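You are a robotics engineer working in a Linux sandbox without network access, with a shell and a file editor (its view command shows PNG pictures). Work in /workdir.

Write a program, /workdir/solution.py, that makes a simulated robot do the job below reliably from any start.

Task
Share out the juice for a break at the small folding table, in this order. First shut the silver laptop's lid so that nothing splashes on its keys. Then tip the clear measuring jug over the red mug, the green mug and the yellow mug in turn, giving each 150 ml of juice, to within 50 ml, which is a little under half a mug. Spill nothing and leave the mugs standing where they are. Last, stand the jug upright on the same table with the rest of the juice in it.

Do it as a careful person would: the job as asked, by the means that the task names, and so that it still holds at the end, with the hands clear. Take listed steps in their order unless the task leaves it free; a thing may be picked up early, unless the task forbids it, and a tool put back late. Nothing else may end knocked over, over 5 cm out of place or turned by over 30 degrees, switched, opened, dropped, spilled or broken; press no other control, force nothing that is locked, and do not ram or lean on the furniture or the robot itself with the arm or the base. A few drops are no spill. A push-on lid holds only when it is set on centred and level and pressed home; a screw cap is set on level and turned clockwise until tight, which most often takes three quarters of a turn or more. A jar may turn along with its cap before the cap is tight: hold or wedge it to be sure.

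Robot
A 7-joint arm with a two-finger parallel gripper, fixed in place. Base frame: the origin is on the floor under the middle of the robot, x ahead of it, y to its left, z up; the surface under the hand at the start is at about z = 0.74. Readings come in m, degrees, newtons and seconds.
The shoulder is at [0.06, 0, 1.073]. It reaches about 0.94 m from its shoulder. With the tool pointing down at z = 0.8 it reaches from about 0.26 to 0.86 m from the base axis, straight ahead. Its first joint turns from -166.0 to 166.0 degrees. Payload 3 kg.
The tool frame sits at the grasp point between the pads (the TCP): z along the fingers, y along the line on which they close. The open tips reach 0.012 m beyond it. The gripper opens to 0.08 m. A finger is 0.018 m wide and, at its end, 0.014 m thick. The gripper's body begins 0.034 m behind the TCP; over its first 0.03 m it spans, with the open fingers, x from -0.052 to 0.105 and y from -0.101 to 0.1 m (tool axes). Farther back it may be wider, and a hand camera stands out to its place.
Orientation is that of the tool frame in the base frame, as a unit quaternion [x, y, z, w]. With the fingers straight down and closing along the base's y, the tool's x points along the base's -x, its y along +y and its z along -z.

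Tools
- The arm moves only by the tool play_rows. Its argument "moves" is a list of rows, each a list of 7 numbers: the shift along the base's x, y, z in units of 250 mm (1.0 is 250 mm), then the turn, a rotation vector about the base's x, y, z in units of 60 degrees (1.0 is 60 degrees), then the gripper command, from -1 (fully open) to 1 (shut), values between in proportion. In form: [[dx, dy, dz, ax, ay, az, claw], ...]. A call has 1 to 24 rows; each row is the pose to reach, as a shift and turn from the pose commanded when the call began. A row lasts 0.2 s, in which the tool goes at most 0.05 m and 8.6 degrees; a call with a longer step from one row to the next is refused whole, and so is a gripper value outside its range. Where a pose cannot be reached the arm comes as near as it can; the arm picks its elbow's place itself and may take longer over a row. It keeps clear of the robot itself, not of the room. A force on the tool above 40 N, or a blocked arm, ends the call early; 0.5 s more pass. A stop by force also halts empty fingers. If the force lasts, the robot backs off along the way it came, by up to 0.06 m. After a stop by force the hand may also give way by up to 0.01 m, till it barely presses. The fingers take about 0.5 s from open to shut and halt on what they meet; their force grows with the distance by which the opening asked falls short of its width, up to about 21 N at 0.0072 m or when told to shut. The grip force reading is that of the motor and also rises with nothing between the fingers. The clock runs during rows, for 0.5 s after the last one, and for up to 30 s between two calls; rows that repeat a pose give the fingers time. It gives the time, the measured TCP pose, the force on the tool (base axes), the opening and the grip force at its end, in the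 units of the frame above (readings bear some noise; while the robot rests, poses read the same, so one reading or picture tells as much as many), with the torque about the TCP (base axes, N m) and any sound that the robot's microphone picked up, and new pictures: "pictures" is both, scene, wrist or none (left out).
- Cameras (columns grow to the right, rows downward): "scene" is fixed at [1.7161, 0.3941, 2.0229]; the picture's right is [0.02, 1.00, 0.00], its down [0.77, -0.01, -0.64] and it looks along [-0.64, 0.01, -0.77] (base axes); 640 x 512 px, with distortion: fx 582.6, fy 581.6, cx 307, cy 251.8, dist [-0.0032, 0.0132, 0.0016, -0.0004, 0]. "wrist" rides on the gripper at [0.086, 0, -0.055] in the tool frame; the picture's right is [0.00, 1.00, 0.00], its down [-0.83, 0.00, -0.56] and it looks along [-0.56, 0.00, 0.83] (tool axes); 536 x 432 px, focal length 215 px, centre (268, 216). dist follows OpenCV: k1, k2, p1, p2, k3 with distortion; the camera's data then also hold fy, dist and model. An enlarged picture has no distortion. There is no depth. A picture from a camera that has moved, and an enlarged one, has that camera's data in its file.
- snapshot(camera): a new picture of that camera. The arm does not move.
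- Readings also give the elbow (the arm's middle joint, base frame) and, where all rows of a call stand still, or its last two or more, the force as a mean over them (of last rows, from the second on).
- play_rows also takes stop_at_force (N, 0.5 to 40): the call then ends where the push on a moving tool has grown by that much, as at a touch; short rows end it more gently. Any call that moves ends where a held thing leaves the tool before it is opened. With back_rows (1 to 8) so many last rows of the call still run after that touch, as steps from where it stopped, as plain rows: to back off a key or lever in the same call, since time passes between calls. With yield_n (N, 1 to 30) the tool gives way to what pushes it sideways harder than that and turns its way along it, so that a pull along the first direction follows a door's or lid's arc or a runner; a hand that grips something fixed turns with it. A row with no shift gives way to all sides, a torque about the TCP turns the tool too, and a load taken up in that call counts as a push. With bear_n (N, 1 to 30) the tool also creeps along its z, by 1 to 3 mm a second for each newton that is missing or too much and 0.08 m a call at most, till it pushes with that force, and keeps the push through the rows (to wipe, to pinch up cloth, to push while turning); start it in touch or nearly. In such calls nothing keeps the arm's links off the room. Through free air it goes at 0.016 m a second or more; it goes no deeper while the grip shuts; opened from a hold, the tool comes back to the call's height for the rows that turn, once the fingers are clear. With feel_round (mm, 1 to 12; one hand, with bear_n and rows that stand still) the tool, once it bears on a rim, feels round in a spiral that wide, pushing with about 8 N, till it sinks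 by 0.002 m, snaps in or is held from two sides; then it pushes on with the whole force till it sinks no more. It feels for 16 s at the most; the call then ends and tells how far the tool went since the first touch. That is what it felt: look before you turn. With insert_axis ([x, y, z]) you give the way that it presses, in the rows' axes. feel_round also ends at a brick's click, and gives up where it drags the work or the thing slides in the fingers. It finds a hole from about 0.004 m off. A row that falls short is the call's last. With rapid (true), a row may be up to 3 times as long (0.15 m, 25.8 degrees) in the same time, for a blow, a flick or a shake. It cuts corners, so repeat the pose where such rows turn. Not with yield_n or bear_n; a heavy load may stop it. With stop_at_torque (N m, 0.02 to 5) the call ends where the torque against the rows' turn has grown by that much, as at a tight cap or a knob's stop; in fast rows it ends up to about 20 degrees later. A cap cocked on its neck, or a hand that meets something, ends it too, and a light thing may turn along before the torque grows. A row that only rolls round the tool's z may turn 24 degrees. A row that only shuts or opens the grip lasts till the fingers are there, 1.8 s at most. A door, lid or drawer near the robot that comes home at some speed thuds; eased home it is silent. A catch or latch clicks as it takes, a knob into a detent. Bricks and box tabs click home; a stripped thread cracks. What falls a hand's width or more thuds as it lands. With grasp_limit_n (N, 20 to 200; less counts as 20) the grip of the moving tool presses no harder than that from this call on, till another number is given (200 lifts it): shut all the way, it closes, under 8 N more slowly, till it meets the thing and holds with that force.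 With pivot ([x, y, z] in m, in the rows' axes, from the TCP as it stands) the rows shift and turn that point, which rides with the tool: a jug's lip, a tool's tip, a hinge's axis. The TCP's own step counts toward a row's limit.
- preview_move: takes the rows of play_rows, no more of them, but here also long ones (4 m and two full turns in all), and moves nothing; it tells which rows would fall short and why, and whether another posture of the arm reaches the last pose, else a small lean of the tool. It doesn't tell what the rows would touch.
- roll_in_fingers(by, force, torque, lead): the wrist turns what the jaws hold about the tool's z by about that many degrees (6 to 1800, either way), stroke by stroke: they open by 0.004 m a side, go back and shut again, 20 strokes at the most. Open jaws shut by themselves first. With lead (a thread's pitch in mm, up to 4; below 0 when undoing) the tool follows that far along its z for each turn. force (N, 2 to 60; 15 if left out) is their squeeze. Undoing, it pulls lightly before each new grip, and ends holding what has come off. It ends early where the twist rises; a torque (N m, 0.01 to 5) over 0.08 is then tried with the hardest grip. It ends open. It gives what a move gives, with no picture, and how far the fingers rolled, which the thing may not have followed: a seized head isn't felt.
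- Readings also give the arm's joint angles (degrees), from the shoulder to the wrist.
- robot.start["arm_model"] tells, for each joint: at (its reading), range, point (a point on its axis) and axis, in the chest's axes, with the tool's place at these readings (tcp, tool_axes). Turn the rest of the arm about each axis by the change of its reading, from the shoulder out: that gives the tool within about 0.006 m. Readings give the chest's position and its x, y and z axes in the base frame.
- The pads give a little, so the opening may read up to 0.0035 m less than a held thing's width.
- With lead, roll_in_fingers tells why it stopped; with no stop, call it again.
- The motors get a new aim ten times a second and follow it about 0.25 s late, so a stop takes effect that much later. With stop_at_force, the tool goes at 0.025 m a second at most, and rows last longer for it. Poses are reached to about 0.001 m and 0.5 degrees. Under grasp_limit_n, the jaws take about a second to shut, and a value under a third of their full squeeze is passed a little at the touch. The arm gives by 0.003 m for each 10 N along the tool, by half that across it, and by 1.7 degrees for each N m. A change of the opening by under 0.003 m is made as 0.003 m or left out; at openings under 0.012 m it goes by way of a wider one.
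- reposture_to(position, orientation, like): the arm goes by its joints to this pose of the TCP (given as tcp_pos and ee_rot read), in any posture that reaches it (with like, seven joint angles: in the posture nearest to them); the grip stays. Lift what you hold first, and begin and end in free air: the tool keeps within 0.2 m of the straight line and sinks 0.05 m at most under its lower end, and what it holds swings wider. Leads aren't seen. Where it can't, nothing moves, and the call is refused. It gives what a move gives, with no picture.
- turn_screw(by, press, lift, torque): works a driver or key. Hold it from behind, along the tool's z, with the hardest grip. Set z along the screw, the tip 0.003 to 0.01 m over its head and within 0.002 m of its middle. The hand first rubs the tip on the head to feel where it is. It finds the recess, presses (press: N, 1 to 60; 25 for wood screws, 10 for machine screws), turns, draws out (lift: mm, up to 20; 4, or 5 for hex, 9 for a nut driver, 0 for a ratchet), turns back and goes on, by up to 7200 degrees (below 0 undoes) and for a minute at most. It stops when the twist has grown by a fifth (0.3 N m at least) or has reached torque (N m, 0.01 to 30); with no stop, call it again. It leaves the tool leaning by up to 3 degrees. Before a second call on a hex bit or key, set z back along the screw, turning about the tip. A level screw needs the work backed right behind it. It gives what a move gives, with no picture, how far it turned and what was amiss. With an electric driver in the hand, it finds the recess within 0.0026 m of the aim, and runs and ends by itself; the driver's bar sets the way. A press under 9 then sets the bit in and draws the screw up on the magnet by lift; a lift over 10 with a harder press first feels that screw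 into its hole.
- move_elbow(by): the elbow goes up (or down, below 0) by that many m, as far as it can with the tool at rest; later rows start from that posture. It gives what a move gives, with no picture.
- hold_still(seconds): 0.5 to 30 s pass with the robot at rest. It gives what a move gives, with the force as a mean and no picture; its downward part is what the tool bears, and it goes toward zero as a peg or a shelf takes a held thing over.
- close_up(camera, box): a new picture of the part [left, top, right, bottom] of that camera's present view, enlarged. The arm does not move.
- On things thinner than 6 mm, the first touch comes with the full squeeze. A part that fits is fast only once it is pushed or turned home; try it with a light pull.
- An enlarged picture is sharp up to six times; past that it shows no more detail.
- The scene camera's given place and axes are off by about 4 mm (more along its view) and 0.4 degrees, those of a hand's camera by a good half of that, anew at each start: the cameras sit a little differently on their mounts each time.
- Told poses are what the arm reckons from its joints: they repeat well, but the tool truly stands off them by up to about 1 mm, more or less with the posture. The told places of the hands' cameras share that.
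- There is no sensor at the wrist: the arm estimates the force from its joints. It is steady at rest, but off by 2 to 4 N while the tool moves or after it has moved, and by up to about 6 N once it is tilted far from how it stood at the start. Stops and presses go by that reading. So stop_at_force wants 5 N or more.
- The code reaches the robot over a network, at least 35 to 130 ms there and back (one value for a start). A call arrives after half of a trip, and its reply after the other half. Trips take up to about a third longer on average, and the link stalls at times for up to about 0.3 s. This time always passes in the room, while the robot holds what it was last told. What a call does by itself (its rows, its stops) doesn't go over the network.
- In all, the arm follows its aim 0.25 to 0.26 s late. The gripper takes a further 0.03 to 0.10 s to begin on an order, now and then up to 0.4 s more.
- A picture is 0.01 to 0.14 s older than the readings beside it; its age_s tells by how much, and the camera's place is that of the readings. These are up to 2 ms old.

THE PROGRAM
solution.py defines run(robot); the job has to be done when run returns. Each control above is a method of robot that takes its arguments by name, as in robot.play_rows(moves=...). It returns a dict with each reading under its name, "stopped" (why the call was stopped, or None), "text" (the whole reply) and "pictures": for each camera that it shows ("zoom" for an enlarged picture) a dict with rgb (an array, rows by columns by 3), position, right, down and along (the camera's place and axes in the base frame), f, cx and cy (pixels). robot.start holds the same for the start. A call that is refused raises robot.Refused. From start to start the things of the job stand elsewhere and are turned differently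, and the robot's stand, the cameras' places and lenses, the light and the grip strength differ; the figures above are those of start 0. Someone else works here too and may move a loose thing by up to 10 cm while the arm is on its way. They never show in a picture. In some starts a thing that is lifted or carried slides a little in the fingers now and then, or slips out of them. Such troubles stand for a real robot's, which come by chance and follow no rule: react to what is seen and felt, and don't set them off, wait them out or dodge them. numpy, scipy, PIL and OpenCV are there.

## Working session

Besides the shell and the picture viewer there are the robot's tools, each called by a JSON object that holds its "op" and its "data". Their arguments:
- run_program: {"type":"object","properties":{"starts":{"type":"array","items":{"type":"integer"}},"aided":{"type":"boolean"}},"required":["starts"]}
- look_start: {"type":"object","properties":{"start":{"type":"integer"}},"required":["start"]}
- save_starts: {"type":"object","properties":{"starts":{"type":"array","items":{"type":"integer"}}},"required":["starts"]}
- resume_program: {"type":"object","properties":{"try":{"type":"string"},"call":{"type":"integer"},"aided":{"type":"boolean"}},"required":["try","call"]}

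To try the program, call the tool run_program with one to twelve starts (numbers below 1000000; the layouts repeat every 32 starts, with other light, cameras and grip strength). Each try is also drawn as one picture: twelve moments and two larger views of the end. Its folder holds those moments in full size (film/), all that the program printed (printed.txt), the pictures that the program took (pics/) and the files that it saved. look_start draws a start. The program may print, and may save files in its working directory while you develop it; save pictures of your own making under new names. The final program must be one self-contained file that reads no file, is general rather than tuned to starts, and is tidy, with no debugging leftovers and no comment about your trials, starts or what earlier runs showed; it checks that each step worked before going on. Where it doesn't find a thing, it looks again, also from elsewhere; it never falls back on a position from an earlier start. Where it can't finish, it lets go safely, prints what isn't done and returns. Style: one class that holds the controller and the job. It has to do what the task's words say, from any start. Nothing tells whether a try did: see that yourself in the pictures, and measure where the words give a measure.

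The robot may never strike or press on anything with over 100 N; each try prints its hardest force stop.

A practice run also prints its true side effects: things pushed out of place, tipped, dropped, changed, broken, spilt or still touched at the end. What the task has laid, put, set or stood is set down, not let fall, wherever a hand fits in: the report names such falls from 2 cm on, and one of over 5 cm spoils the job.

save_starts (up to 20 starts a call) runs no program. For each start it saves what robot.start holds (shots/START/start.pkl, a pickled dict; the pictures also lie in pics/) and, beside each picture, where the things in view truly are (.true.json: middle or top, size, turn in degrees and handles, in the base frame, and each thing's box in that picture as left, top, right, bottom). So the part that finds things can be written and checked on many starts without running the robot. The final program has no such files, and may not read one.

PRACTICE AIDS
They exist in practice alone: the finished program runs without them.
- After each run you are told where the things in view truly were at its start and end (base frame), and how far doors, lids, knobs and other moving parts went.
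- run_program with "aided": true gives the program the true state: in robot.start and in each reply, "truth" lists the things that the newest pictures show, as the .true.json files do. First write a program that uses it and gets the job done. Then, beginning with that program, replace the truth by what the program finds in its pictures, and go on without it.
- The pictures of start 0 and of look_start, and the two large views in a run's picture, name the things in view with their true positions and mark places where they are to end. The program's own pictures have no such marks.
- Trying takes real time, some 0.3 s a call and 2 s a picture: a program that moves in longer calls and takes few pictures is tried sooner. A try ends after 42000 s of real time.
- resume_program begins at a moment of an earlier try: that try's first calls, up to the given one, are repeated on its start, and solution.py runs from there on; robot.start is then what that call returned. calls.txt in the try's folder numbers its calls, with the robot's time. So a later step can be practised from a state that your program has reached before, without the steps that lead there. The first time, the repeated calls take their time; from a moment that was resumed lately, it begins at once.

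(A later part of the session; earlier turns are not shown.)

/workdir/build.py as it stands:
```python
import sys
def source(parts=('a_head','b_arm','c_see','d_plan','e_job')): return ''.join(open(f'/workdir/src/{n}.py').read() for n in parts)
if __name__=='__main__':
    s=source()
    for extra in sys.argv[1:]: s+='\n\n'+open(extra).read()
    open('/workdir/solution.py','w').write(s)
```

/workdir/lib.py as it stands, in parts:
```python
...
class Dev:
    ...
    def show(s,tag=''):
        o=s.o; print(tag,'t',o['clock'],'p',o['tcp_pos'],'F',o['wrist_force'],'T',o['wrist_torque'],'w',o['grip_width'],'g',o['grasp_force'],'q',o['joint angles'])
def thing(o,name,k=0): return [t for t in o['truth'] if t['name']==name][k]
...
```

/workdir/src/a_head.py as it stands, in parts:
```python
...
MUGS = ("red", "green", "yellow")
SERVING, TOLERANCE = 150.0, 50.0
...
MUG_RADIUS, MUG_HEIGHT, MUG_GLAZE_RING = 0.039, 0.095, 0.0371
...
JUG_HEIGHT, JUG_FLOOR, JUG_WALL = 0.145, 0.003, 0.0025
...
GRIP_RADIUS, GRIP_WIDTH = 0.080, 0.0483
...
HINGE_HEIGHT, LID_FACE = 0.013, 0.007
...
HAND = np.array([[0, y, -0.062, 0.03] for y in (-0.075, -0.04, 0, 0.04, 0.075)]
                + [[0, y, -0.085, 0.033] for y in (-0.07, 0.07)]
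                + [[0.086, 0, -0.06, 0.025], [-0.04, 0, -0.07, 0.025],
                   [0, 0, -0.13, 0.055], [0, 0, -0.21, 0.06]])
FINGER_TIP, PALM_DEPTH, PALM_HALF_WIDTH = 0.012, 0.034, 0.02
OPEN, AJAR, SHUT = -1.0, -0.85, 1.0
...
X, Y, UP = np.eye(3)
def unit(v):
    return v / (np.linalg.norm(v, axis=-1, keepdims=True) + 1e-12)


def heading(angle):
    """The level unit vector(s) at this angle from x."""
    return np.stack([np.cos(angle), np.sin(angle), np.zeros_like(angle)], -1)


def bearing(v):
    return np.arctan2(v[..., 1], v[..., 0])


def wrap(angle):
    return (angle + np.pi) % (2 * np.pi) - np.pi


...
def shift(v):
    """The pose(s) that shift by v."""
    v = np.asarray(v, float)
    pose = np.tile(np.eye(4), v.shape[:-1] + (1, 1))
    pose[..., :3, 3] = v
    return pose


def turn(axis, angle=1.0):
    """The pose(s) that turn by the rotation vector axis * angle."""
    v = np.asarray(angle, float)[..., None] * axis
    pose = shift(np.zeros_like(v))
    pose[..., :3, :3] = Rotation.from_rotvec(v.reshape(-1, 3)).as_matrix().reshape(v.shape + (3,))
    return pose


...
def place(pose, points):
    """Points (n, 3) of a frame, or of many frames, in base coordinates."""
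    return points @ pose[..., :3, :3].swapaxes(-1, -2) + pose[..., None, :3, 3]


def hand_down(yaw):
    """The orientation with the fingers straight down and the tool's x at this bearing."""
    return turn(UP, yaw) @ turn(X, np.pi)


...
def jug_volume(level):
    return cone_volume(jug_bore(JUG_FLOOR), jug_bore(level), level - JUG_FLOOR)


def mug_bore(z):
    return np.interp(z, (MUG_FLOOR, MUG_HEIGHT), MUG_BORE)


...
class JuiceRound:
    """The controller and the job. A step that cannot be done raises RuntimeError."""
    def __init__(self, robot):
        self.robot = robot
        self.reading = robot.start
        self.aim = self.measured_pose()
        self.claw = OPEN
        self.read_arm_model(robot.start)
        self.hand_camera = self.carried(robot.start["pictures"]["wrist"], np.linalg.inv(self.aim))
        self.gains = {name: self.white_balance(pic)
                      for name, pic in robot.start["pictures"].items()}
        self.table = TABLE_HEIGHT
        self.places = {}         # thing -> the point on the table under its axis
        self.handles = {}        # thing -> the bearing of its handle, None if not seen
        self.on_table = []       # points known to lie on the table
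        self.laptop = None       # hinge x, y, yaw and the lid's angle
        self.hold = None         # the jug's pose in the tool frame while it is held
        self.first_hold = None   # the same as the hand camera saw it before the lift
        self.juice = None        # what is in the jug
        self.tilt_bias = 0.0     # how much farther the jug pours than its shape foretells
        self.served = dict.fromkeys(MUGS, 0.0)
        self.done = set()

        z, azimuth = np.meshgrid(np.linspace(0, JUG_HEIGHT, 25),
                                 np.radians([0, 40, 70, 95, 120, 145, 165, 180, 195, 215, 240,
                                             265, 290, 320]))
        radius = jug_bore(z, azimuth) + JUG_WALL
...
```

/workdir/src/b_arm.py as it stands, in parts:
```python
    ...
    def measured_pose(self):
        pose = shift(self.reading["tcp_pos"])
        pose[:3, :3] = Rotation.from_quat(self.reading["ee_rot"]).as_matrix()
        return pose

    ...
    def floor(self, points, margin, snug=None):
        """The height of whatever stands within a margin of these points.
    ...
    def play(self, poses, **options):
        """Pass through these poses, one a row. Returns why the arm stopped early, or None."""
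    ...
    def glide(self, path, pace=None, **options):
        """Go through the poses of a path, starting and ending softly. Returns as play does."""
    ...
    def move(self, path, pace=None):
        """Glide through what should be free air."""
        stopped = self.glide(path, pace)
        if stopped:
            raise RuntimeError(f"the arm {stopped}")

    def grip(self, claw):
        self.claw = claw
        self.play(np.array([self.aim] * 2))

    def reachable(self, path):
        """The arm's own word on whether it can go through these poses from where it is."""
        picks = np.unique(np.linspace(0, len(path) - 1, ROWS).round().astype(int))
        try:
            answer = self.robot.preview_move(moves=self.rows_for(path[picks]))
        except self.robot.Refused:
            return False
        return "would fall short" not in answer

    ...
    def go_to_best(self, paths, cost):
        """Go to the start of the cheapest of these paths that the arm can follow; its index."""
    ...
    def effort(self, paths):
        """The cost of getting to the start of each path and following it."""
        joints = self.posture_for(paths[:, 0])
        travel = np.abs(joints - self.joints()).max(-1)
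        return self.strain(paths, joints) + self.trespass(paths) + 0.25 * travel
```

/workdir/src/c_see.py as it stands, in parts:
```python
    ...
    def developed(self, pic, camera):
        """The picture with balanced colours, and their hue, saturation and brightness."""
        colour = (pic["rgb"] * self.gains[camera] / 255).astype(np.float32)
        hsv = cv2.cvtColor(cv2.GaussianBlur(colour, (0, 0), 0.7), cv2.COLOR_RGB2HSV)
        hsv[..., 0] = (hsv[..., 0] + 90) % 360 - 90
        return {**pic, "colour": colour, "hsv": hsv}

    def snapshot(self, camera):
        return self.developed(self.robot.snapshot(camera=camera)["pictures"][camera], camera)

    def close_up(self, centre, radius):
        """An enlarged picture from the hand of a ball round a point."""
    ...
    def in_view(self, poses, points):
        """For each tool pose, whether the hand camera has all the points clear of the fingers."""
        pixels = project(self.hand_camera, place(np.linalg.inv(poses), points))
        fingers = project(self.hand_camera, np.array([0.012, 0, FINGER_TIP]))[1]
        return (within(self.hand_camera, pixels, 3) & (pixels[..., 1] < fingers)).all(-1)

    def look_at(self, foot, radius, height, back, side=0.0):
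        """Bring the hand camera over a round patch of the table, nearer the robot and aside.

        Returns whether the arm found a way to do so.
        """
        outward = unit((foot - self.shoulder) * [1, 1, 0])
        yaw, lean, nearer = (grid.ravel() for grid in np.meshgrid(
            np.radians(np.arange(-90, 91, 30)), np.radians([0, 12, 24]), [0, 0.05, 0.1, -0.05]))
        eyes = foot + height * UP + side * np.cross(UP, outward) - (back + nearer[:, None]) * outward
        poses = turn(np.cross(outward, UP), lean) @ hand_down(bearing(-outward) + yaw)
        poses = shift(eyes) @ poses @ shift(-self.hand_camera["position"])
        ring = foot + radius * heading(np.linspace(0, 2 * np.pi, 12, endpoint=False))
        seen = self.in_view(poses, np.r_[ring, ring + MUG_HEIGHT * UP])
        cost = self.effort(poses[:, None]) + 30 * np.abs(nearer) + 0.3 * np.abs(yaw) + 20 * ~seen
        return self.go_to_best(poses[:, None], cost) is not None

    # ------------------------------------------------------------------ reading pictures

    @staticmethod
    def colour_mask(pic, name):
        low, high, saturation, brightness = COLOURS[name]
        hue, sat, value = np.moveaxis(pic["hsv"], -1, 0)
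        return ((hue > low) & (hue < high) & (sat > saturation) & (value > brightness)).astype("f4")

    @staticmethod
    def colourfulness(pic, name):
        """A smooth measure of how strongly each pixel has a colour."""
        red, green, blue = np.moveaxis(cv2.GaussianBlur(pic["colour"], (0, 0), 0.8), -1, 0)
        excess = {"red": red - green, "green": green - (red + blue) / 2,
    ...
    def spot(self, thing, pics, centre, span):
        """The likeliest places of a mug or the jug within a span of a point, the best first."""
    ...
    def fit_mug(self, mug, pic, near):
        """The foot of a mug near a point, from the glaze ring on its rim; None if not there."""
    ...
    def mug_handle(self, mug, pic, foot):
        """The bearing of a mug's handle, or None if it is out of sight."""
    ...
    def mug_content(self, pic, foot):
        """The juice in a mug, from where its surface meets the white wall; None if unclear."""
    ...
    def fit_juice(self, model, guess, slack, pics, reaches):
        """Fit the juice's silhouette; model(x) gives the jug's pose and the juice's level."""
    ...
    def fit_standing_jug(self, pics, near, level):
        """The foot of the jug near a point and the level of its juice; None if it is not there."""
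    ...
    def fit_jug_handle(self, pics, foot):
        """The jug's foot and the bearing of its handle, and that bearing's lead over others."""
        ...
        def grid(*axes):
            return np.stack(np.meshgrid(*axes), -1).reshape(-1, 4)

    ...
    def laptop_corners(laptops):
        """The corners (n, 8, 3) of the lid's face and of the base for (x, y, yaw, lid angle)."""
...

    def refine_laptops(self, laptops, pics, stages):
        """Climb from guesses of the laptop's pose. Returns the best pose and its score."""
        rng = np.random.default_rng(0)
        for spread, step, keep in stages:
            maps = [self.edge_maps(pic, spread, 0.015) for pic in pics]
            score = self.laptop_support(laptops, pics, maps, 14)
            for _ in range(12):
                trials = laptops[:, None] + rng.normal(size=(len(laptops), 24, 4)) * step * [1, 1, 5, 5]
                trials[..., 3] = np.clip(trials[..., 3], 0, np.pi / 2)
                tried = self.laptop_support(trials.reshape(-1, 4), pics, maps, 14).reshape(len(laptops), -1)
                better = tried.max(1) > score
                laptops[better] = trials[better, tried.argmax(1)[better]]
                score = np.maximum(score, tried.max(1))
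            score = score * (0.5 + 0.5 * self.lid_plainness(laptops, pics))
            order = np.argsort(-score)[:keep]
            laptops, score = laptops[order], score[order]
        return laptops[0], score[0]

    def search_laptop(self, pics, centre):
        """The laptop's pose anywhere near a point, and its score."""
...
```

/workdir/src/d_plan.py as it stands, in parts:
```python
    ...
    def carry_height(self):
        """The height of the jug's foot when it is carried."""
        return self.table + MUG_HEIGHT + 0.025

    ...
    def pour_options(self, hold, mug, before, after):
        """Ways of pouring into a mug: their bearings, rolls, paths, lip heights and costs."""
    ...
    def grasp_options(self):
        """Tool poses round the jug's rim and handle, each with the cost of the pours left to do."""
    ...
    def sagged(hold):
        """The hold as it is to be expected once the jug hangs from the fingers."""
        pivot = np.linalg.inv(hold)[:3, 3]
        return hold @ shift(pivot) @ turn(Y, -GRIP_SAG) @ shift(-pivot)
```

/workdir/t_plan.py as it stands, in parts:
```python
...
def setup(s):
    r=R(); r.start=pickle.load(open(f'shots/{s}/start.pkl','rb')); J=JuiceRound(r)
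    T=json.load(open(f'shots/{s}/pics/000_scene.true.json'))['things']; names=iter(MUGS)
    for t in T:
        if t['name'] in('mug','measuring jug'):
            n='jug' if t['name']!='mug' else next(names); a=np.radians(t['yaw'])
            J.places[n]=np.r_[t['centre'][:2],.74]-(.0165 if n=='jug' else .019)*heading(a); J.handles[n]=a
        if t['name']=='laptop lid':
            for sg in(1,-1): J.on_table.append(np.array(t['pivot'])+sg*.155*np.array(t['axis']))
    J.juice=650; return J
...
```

View /workdir/v/a.png

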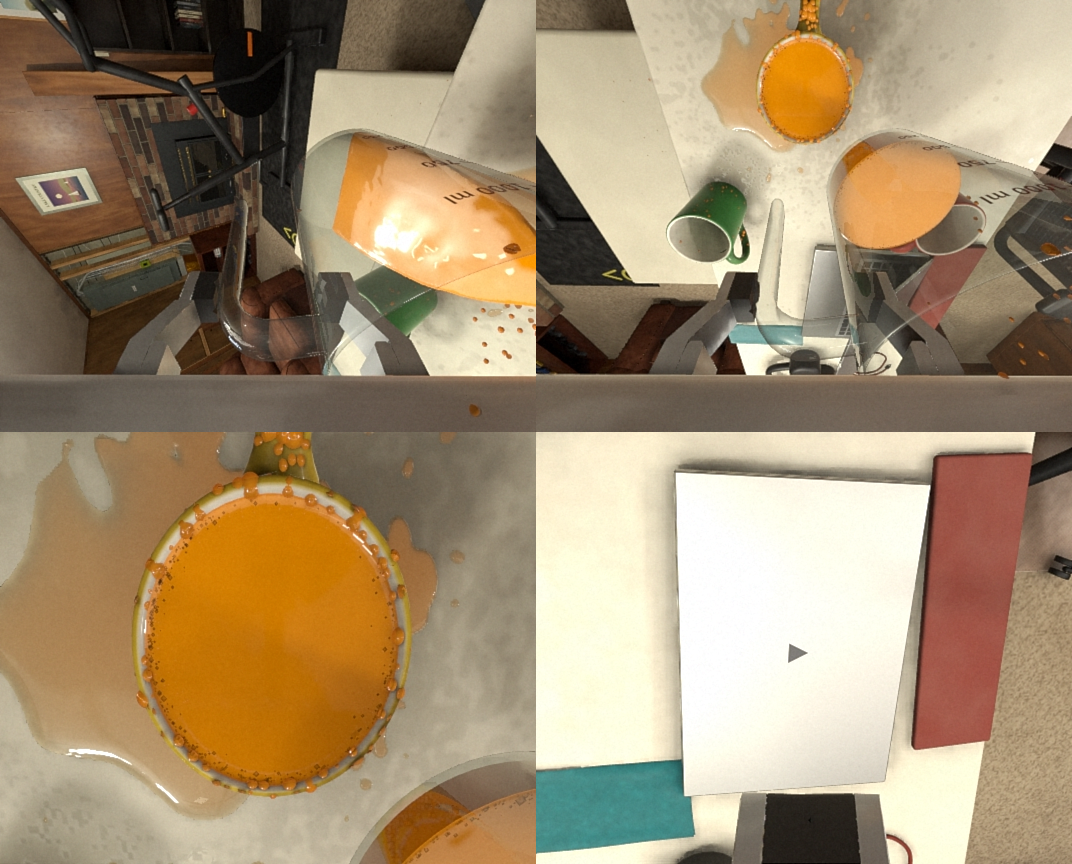

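```bash
cd /workdir; cat > src/e_job.py <<'EOF'
    # ------------------------------------------------------------------ finding things

    def middle(self):
        """The middle of the things found so far, on the table."""
        return np.r_[np.median(list(self.places.values()), 0)[:2], self.table]

    def overview(self, side=0.0):
        """Pictures of the table from the hand, high above it, and from the room."""
        self.look_at(self.middle(), 0.2, 0.52, 0.2, side)
        return [self.snapshot("wrist"), self.snapshot("scene")]

    def survey(self):
        """Find the mugs, the jug and the laptop."""
        pics = [self.developed(pic, name) for name, pic in self.robot.start["pictures"].items()]
        for span in (1.0, 0.6):
            for mug in MUGS:
                centre = self.middle() if span < 1 and self.places else self.shoulder
                self.places.update((mug, near) for near in self.spot(mug, pics, centre, span)[:1])
            if not self.places:
                self.places["jug"] = self.on_table[0]
            if span == 1:
                pics = self.overview()
        self.places["jug"] = next(iter(self.spot("jug", pics, self.middle(), 0.5)), self.middle())
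        self.laptop = self.search_laptop(pics, self.middle())[0]
        for mug in MUGS:
            self.find(mug)
        self.table = np.median([self.places[mug][2] for mug in MUGS])
        for mug in MUGS:
            self.places[mug][2] = self.table

    def find(self, thing):
        """Measure a mug or the jug where it was last seen, else look all over the table for it."""
        measure = self.measure_jug if thing == "jug" else lambda near: self.measure_mug(thing, near)
        if thing in self.places and measure(self.places[thing]):
            return
        for side in (0.0, 0.18, -0.18):
            if any(measure(near) for near in self.spot(thing, self.overview(side), self.middle(), 0.6)[:3]):
                return
        raise RuntimeError(f"the {thing if thing == 'jug' else thing + ' mug'} was not found")

    def measure_mug(self, mug, near):
        """Look into a mug that stands at or near a point. Returns whether it was there."""
        for side in (0.0, 0.04, -0.04):
            near = np.r_[near[:2], self.table]
            if not self.look_at(near, 0.045, 0.3, 0.04, side):
                continue
            pic = self.close_up(near + 0.06 * UP, 0.085)
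            foot = self.fit_mug(mug, pic, near)
            if foot is None:
                others = self.spot(mug, [self.snapshot("wrist")], near, 0.15)
                if not len(others):
                    return False
                near = others[0]
                continue
            self.places[mug], self.handles[mug] = foot, self.mug_handle(mug, pic, foot)
            self.on_table.append(foot)
            self.sights[mug] = self.mug_content(pic, foot)
            if self.sights[mug] is not None:
                return True
        return False

    def measure_jug(self, near):
        """Look at the jug, at or near a point, from several sides. Returns whether it was there."""
        pics = []
        for back, side in ((0.08, 0.08), (0.08, -0.08), (0.16, 0.0), (0.0, 0.0), (0.02, 0.13), (0.02, -0.13)):
            if not self.look_at(near, 0.1, 0.36, back, side):
                continue
            pic = self.close_up(near + 0.08 * UP, 0.13)
            found = self.fit_standing_jug([pic], near, None)
            if found is None or np.linalg.norm(found[0] - near) > 0.015:
                pics = []
            if found is None:
                others = self.spot("jug", [self.snapshot("wrist")], near, 0.15)
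                if not len(others):
                    return False
                near = others[0]
                continue
            pics.append(pic)
            near = found[0]
            found = self.fit_standing_jug(pics, near, None) if len(pics) > 1 else None
            if found:
                foot, handle, lead = self.fit_jug_handle(pics, found[0])
                self.places["jug"], self.handles["jug"], self.level = foot, handle, found[1]
                if lead > 0.03:
                    self.juice = jug_volume(self.level)
                    return True
        return False

    def find_laptop(self):
        """Measure the laptop from two sides; search anew while it is not where it was thought."""
        for side in (0.0, 0.18, -0.18, 0.0):
            middle = self.laptop_corners(self.laptop[None])[0, 4:].mean(0) * [1, 1, 0] + self.table * UP
            pics = []
            for aside in (0.1, -0.1):
                self.look_at(middle, 0.19, 0.42, 0.22, aside)
                pics.append(self.snapshot("wrist"))
            guesses = self.laptop + np.random.default_rng(0).normal(size=(80, 4)) * [0.02, 0.02, 0.1, 0.1]
            self.laptop, score = self.refine_laptops(guesses, pics, ((3, 0.008, 20), (1, 0.002, 5), (0, 0.0007, 1)))
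            if score > 0.4:
                self.on_table += list(self.laptop_corners(self.laptop[None])[0, 4:])
                return
            self.laptop = self.search_laptop(self.overview(side), self.middle())[0]
        raise RuntimeError("the laptop was not found")

    # ------------------------------------------------------------------ the laptop's lid

    def lid_paths(self):
        """Arcs on which the shut fingers can press the lid down, and their costs."""
        x, y, yaw, angle = self.laptop
        hinge, front, across = np.array([x, y, self.table + HINGE_HEIGHT]), heading(yaw), heading(yaw + np.pi / 2)
        radius, aside, roll, lean = (grid.ravel() for grid in np.meshgrid(
            (0.185, 0.15), (0, -0.05, 0.05, -0.1, 0.1), np.radians(np.arange(-90, 91, 30)), np.radians([0, 14, 28])))
        angles = np.r_[angle + 0.15, np.linspace(angle + 0.15, 0, 8)][:, None]
        tips = (hinge + aside[:, None, None] * across + (LID_FACE + FINGER_TIP) * UP
                + radius[:, None, None] * (np.cos(angles) * front + np.sin(angles) * UP))
        tips[:, 0, 2] += 0.07
        outward = unit((tips[:, -1] - self.shoulder) * [1, 1, 0])
        paths = shift(tips) @ (turn(np.cross(outward, UP), lean) @ hand_down(bearing(-outward) + roll))[:, None]
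        balls = place(paths, HAND[:, :3])
        gap = (balls[..., 2] - HAND[:, 3] - np.maximum(self.floor(balls, 0.055), self.table + 0.03)).min((1, 2))
        cost = self.effort(paths) + 5 * np.abs(aside) + 30 * (0.185 - radius) + 60 * np.maximum(0, 0.03 - gap)
        return paths, np.where(gap > 0.005, cost, np.inf)

    def shut_laptop(self):
        for _ in range(4):
            self.find_laptop()
            if self.laptop[3] < np.radians(3):
                self.done.add("laptop")
                return
            paths, cost = self.lid_paths()
            self.claw = SHUT
            index = self.go_to_best(paths, cost)
            if index is None:
                raise RuntimeError("the laptop's lid is out of reach")
            path = paths[index]
            self.move(path[1])
            stopped = self.glide(path[2:], (0.008, 1.0))
            for _ in range(10):
                before = self.reading["tcp_pos"][2]
                stopped = stopped or self.play(np.array([shift(-0.004 * UP) @ self.aim] * 2))
                sunk, above = before - self.reading["tcp_pos"][2], self.reading["tcp_pos"][2] - path[-1, 2, 3]
                if stopped or above < -0.008 or (sunk < 0.0008 and above < 0.005):
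                    break
            self.move(shift((path[0, 2, 3] - self.aim[2, 3]) * UP) @ self.aim)
            self.claw = OPEN
            self.laptop[3] = 0.0
        raise RuntimeError("the laptop's lid does not stay shut")

    # ------------------------------------------------------------------ holding the jug

    def jug_is_there(self):
        """Whether the hand camera shows the jug where it is thought to be."""
        found = self.fit_standing_jug([self.snapshot("wrist")], self.places["jug"], self.level)
        return found is not None and np.linalg.norm(found[0] - self.places["jug"]) < 0.005

    def see_hold(self, hold):
        """The jug's pose in the tool frame as the hand camera shows it; None if it is not there."""
        tool, pic = self.measured_pose(), self.snapshot("wrist")
        pivot = np.linalg.inv(hold)[:3, 3]

        def held(x):
            return hold @ shift(pivot + x[3] * UP + x[4] * Y) @ turn(x[:3]) @ shift(-pivot)

        x, share = self.fit_juice(lambda x: (tool @ held(x), x[5]), [0, 0, 0, 0, 0, jug_level(self.juice)],
                                  np.array([0.03, 0.03, 0.003, 0.002, 0.001, 0.004]), [pic], (0.012, 0.006, 0.003))
        return held(x) if share > 0.4 else None

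    def pick_up_jug(self):
        for _ in range(5):
            self.find("jug")
            grasps, cost = self.grasp_options()
            paths = shift(np.outer([0.11, 0.055, 0, 0.125], UP)) @ grasps[:, None]
            self.claw = AJAR
            index = self.go_to_best(paths, cost + self.effort(paths))
            if index is None:
                raise RuntimeError("the jug's handle is out of reach")
            above, near, grasp, lifted = paths[index]
            if self.jug_is_there():
                self.move(near)
                if self.jug_is_there() and not self.glide(grasp, (0.005, 1.0), stop_at_force=8):
                    self.grip(SHUT)
                    if abs(self.reading["grip_width"] - GRIP_WIDTH) < 0.004:
                        jug = shift(self.places["jug"]) @ turn(UP, self.handles["jug"])
                        self.hold = np.linalg.inv(self.measured_pose()) @ jug
                        self.standing_hold, self.first_sight = self.hold, self.see_hold(self.hold)
                        self.hold = self.sagged(self.hold)
                        self.move(lifted, (0.008, 1.0))
                        if self.check_hold():
                            return
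                        continue
                    self.grip(AJAR)
                self.move(above)
        raise RuntimeError("the jug could not be picked up")

    def check_hold(self):
        """Measure how the jug hangs in the fingers. Returns whether it is held well enough to pour."""
        sight = self.see_hold(self.hold)
        if sight is not None:
            self.hold = sight
        return abs(self.reading["grip_width"] - GRIP_WIDTH) < 0.004

    def upright(self, foot, handle):
        """Tool poses that hold the jug upright with its foot there and its handle at a bearing."""
        return shift(foot) @ turn(UP, handle) @ np.linalg.inv(self.hold)

    def stand_jug(self):
        home = self.places["jug"]
        inward = unit((self.middle() - home) * [1, 1, 0])
        handle, step = (grid.ravel() for grid in np.meshgrid(np.radians(np.arange(0, 360, 15)), (0.015, 0.0)))
        feet = home + step[:, None] * inward
        low = self.upright(feet, handle)
        paths = shift(np.outer([self.carry_height() - self.table, 0.012, 0], UP)) @ low[:, None]
        free = (self.floor(place(low @ self.hold, self.jug_skin), 0.01) == self.table).all(-1)
        index = self.go_to_best(paths, np.where(free, self.effort(paths) + (step == 0), np.inf))
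        if index is None:
            raise RuntimeError("no place for the jug is in reach")
        self.move(paths[index, 1], (0.012, 1.0))
        self.glide(shift(-0.018 * UP) @ self.aim, (0.002, 1.0), stop_at_force=6)
        self.grip(AJAR)
        self.places["jug"], self.handles["jug"], self.hold = feet[index], handle[index], None
        self.level = jug_level(self.juice)
        self.move(shift(0.11 * UP) @ self.aim, (0.012, 1.0))

    # ------------------------------------------------------------------ pouring

    def pour(self, mug, amount):
        """Tip about this much into a mug. Returns the greatest tilt and the spout's roll."""
        after = self.juice - amount
        way, roll, paths, gap, cost = self.pour_options(self.hold, mug, self.juice, after)
        index = self.go_to_best(paths, cost + self.effort(paths))
        if index is None:
            raise RuntimeError(f"the {mug} mug is out of reach")
        path = paths[index]
        self.move(path[1:-3])
        self.move(path[:-3][::-1])

    def serve(self, mug):
        self.find(mug)
        self.check_hold()
        self.pour(mug, SERVING)
        self.find(mug)
        self.done.add(mug)

    def run(self):
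        try:
            self.survey()
            self.shut_laptop()
            self.pick_up_jug()
            for mug in MUGS:
                self.serve(mug)
            self.stand_jug()
            self.done.add("jug")
        except (RuntimeError, self.robot.Refused) as trouble:
            print("Stopped:", trouble)
            if self.hold is not None:
                self.stand_jug()
        print("done", self.done)


def run(robot):
    JuiceRound(robot).run()
EOF
python - <<'EOF'
import re
p='/workdir/src/a_head.py'; s=open(p).read()
s=s.replace('''def mug_bore(z):''','''def jug_level(volume):
    levels = np.linspace(JUG_FLOOR, JUG_HEIGHT, 30)
    return np.interp(volume, jug_volume(levels), levels)


def mug_bore(z):''')
s=s.replace('''        self.on_table = []       # points known to lie on the table
''','''        self.on_table = [self.aim[:3, 3] * [1, 1, 0] + self.table * UP]  # points known to be on it
        self.sights = {}         # mug -> the juice seen in it
''')
s=s.replace('''        self.first_hold = None   # the same as the hand camera saw it before the lift
''','''        self.level = None        # of the juice in the standing jug
''')
open(p,'w').write(s)
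p='/workdir/src/c_see.py'; s=open(p).read()
old=s[s.index('        outward = unit((foot - self.shoulder) * [1, 1, 0])\n        yaw, lean, nearer'):s.index('    # ------------------------------------------------------------------ reading pictures')]
new='''        outward = unit((foot - self.shoulder) * [1, 1, 0])
        ring = foot + radius * heading(np.linspace(0, 2 * np.pi, 12, endpoint=False))
        ring = np.r_[ring, ring + MUG_HEIGHT * UP]
        if self.hold is None:
            yaw, lean, nearer = (grid.ravel() for grid in np.meshgrid(
                np.radians(np.arange(-90, 91, 30)), np.radians([0, 12, 24]), [0, 0.05, 0.1, -0.05]))
            eyes = foot + height * UP + side * np.cross(UP, outward) - (back + nearer[:, None]) * outward
            poses = turn(np.cross(outward, UP), lean) @ hand_down(bearing(-outward) + yaw)
            poses = shift(eyes) @ poses @ shift(-self.hand_camera["position"])
            cost = 30 * np.abs(nearer) + 0.3 * np.abs(yaw) + 20 * ~self.in_view(poses, ring)
        else:
            # The jug stays upright, and the patch is seen past it on the side of its handle.
            yaw, past, ahead = (grid.ravel() for grid in np.meshgrid(
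                np.radians(np.arange(0, 360, 15)), (0.03, 0.06), (0.03, 0.06)))
            eye = place(np.linalg.inv(self.hold), self.hand_camera["position"][None])[0]
            patch = eye + np.c_[past + side, -np.sign(eye[1]) * ahead, -np.full_like(past, eye[2])]
            jugs = turn(UP, yaw) @ shift(-patch)
            rise = max(self.carry_height() - self.table, height - eye[2] - 0.05)
            poses = shift(foot + rise * UP) @ jugs @ np.linalg.inv(self.hold)
            cost = 20 * ~self.in_view(poses, ring) + 10 * (past + ahead)
        return self.go_to_best(poses[:, None], cost + self.effort(poses[:, None])) is not None

'''
s=s.replace(old,new)
open(p,'w').write(s)
EOF
cat > dev.py <<'EOF'
# ---- development logging (not part of the final program)
import time as _time, pickle as _pickle
_log=open('log.txt','w')
def LOG(*a):
    print(*a,file=_log,flush=True)
class _Spy:
    def __init__(s,robot):
        s._r=robot; s.start=robot.start; s.Refused=robot.Refused; s.T={}; s.n=0; s.clock=0; s.note(robot.start)
    def note(s,o):
        s.clock=o.get('clock',s.clock)
        mugs=[t for t in o.get('truth',[]) if t['name']=='mug']
        for t in o.get('truth',[]):
            n=t['name']
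            if n in('mug','measuring jug'):
                a=np.radians(t['yaw']); f=np.r_[t['centre'][:2],t['foot_top_z'][0]]-(.0165 if n!='mug' else .019)*heading(a)
                if n=='mug':
                    if len(mugs)==3: n=MUGS[[m is t for m in mugs].index(True)]
                    elif all(m in s.T for m in MUGS): n=min(MUGS,key=lambda m:np.linalg.norm(s.T[m][0]-f))
                    else: continue
                else: n='jug'
                if n in s.T and np.linalg.norm(s.T[n][0]-f)>.004 and (n!='jug' or max(f[2],s.T[n][0][2])<.7415): LOG(f'  !! MOVED {n} {s.T[n][0].round(3)} -> {f.round(3)} yaw {np.degrees(s.T[n][1]):.0f}->{t["yaw"]} at call {s.n} t={s.clock} tcp {s.tcp}')
                s.T[n]=(f,a,t)
            elif n=='laptop lid':
                if n in s.T and np.linalg.norm(np.array(s.T[n]['pivot'])-t['pivot'])>.004: LOG('  !! MOVED laptop',s.T[n]['pivot'],t['pivot'],s.n)
                s.T[n]=t
        s.tcp=o.get('tcp_pos',getattr(s,'tcp',None))
    def __getattr__(s,name):
        f=getattr(s._r,name)
        def g(**kw):
            s.n+=1; o=f(**kw); s.note(o)
            if o.get('stopped'): LOG('  STOP',s.n,o['stopped'],o.get('wrist_force'))
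            if 'would fall short' in o: LOG('  short',s.n,o['would fall short'][:150])
            for l in o.get('text','').split('\n'):
                if l.startswith('heard'): LOG('  ',s.n,l)
            return o
        return g
def _fmt(v):
    if isinstance(v,dict): return 'pic'
    if isinstance(v,(tuple,list)): return '('+', '.join(_fmt(x) for x in v)+')'
    if isinstance(v,np.ndarray): return str(v.round(4).tolist()) if v.size<=6 else f'arr{v.shape}'
    if isinstance(v,(float,np.floating)): return f'{v:.4f}'
    return 'fn' if callable(v) else str(v)
def _err(J,n):
    T=J.robot.T
    if n not in T or n not in J.places: return ''
    h=J.handles.get(n)
    return f' ERR {n} {((J.places[n]-T[n][0])*1e3).round(1).tolist()} handle {"-" if h is None else round(np.degrees(wrap(h-T[n][1])),1)}'
def _hold(J,h):
    if h is None: return 'None'
    p=np.linalg.inv(h)[:3,3]; j=J.measured_pose()@h; t=J.robot.T.get('jug')
    c=place(j,np.array([[.0165,0,.0725]]))[0]
    up=j[2,:3]
    return f'tcp_in_jug {(p*1e3).round(1).tolist()} up_in_jug {np.degrees(up[:2]).round(2).tolist()}'+(f' centre_err {((c-t[2]["centre"])*1e3).round(1).tolist()} true tilt {t[2]["tilt"]} yawerr {np.degrees(wrap(bearing(j[:3,0])-t[1])):.1f}' if t else '')
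def _trace(name):
    f=getattr(JuiceRound,name)
    def g(J,*a,**k):
        t0=_time.process_time(); r=f(J,*a,**k); x=''
        if name=='measure_mug': x=_err(J,a[0])
        if name=='measure_jug': x=_err(J,'jug')+f' juice {J.juice}'
        if name=='survey': x=f' table {J.table:.4f}'+_err(J,'jug')
        if name=='see_hold': x=' '+_hold(J,r)
        if name=='stand_jug': x=_err(J,'jug')
        if name=='grip': x=f" w {J.reading['grip_width']} F {J.reading['wrist_force']}"
        if name in('refine_laptops',) and 'laptop lid' in J.robot.T:
            t=J.robot.T['laptop lid']; d=np.array(t['handles'][0])-t['pivot']
            x=f' ERR {((r[0][:2]-t["pivot"][:2])*1e3).round(1).tolist()} yaw {np.degrees(wrap(r[0][2]-bearing(d))):.1f} angle {np.degrees(r[0][3]):.1f}/{t["now"]}'
        LOG(f'[{J.robot.n} {J.robot.clock}] {name}{_fmt(a)[:110]} -> {_fmt(r)}{x} ({_time.process_time()-t0:.1f}s)'); return r
    setattr(JuiceRound,name,g)
for _n in 'survey measure_mug fit_mug mug_content measure_jug fit_standing_jug fit_jug_handle refine_laptops shut_laptop jug_is_there see_hold grip pick_up_jug pour serve stand_jug go_to_best fit_juice'.split(): _trace(_n)
def run(robot):
    import traceback
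    t0=_time.time(); LOG('real start',_time.ctime())
    J=JuiceRound(_Spy(robot))
    try: J.run()
    except Exception: LOG(traceback.format_exc()); print('CRASH',traceback.format_exc()[-300:])
    LOG('real',_time.time()-t0,_time.ctime())
EOF
python build.py dev.py; python -c "import solution" ; rm -f log.txt
```

```text
(no output)
```

{"op": "run_program", "data": {"starts": [0], "aided": true}}

```text
start 0: the program ran to its end; ended at 208 s after 173 calls; force stops 0; side effects: spilled 57 ml or g; something was spilt; picture: runs/010_start0/film.png
truly, at the start (base frame, m): laptop lid middle [0.802, 0.505, 0.822], turned to 37.5 degrees (shut 0.0, open 125.0); measuring jug middle [0.268, 0.558, 0.812], turned -89.0 degrees; mug middle [0.542, 0.523, 0.787], turned -43.0 degrees; mug middle [0.566, 0.245, 0.787], turned 33.0 degrees; mug middle [0.373, 0.362, 0.787], turned 178.0 degrees; small folding table top [0.74, 0.44, 0.74], turned -180.0 degrees
truly, at the end (base frame, m): laptop lid middle [0.8, 0.48, 0.757], turned to -0.0 degrees (shut 0.0, open 125.0); measuring jug middle [0.294, 0.517, 0.812], turned -57.0 degrees; mug middle [0.542, 0.523, 0.787], turned -43.0 degrees; mug middle [0.566, 0.245, 0.787], turned 33.0 degrees; mug middle [0.373, 0.362, 0.787], turned 178.0 degrees; small folding table top [0.74, 0.44, 0.74], turned -180.0 degrees
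truly, parts that move: laptop lid turns from 0 (shut) to 125 (open) degrees: 37.5 at the start, -0 to 37.5 on the way, -0 at the end
done {'green', 'yellow', 'jug', 'laptop', 'red'}
```

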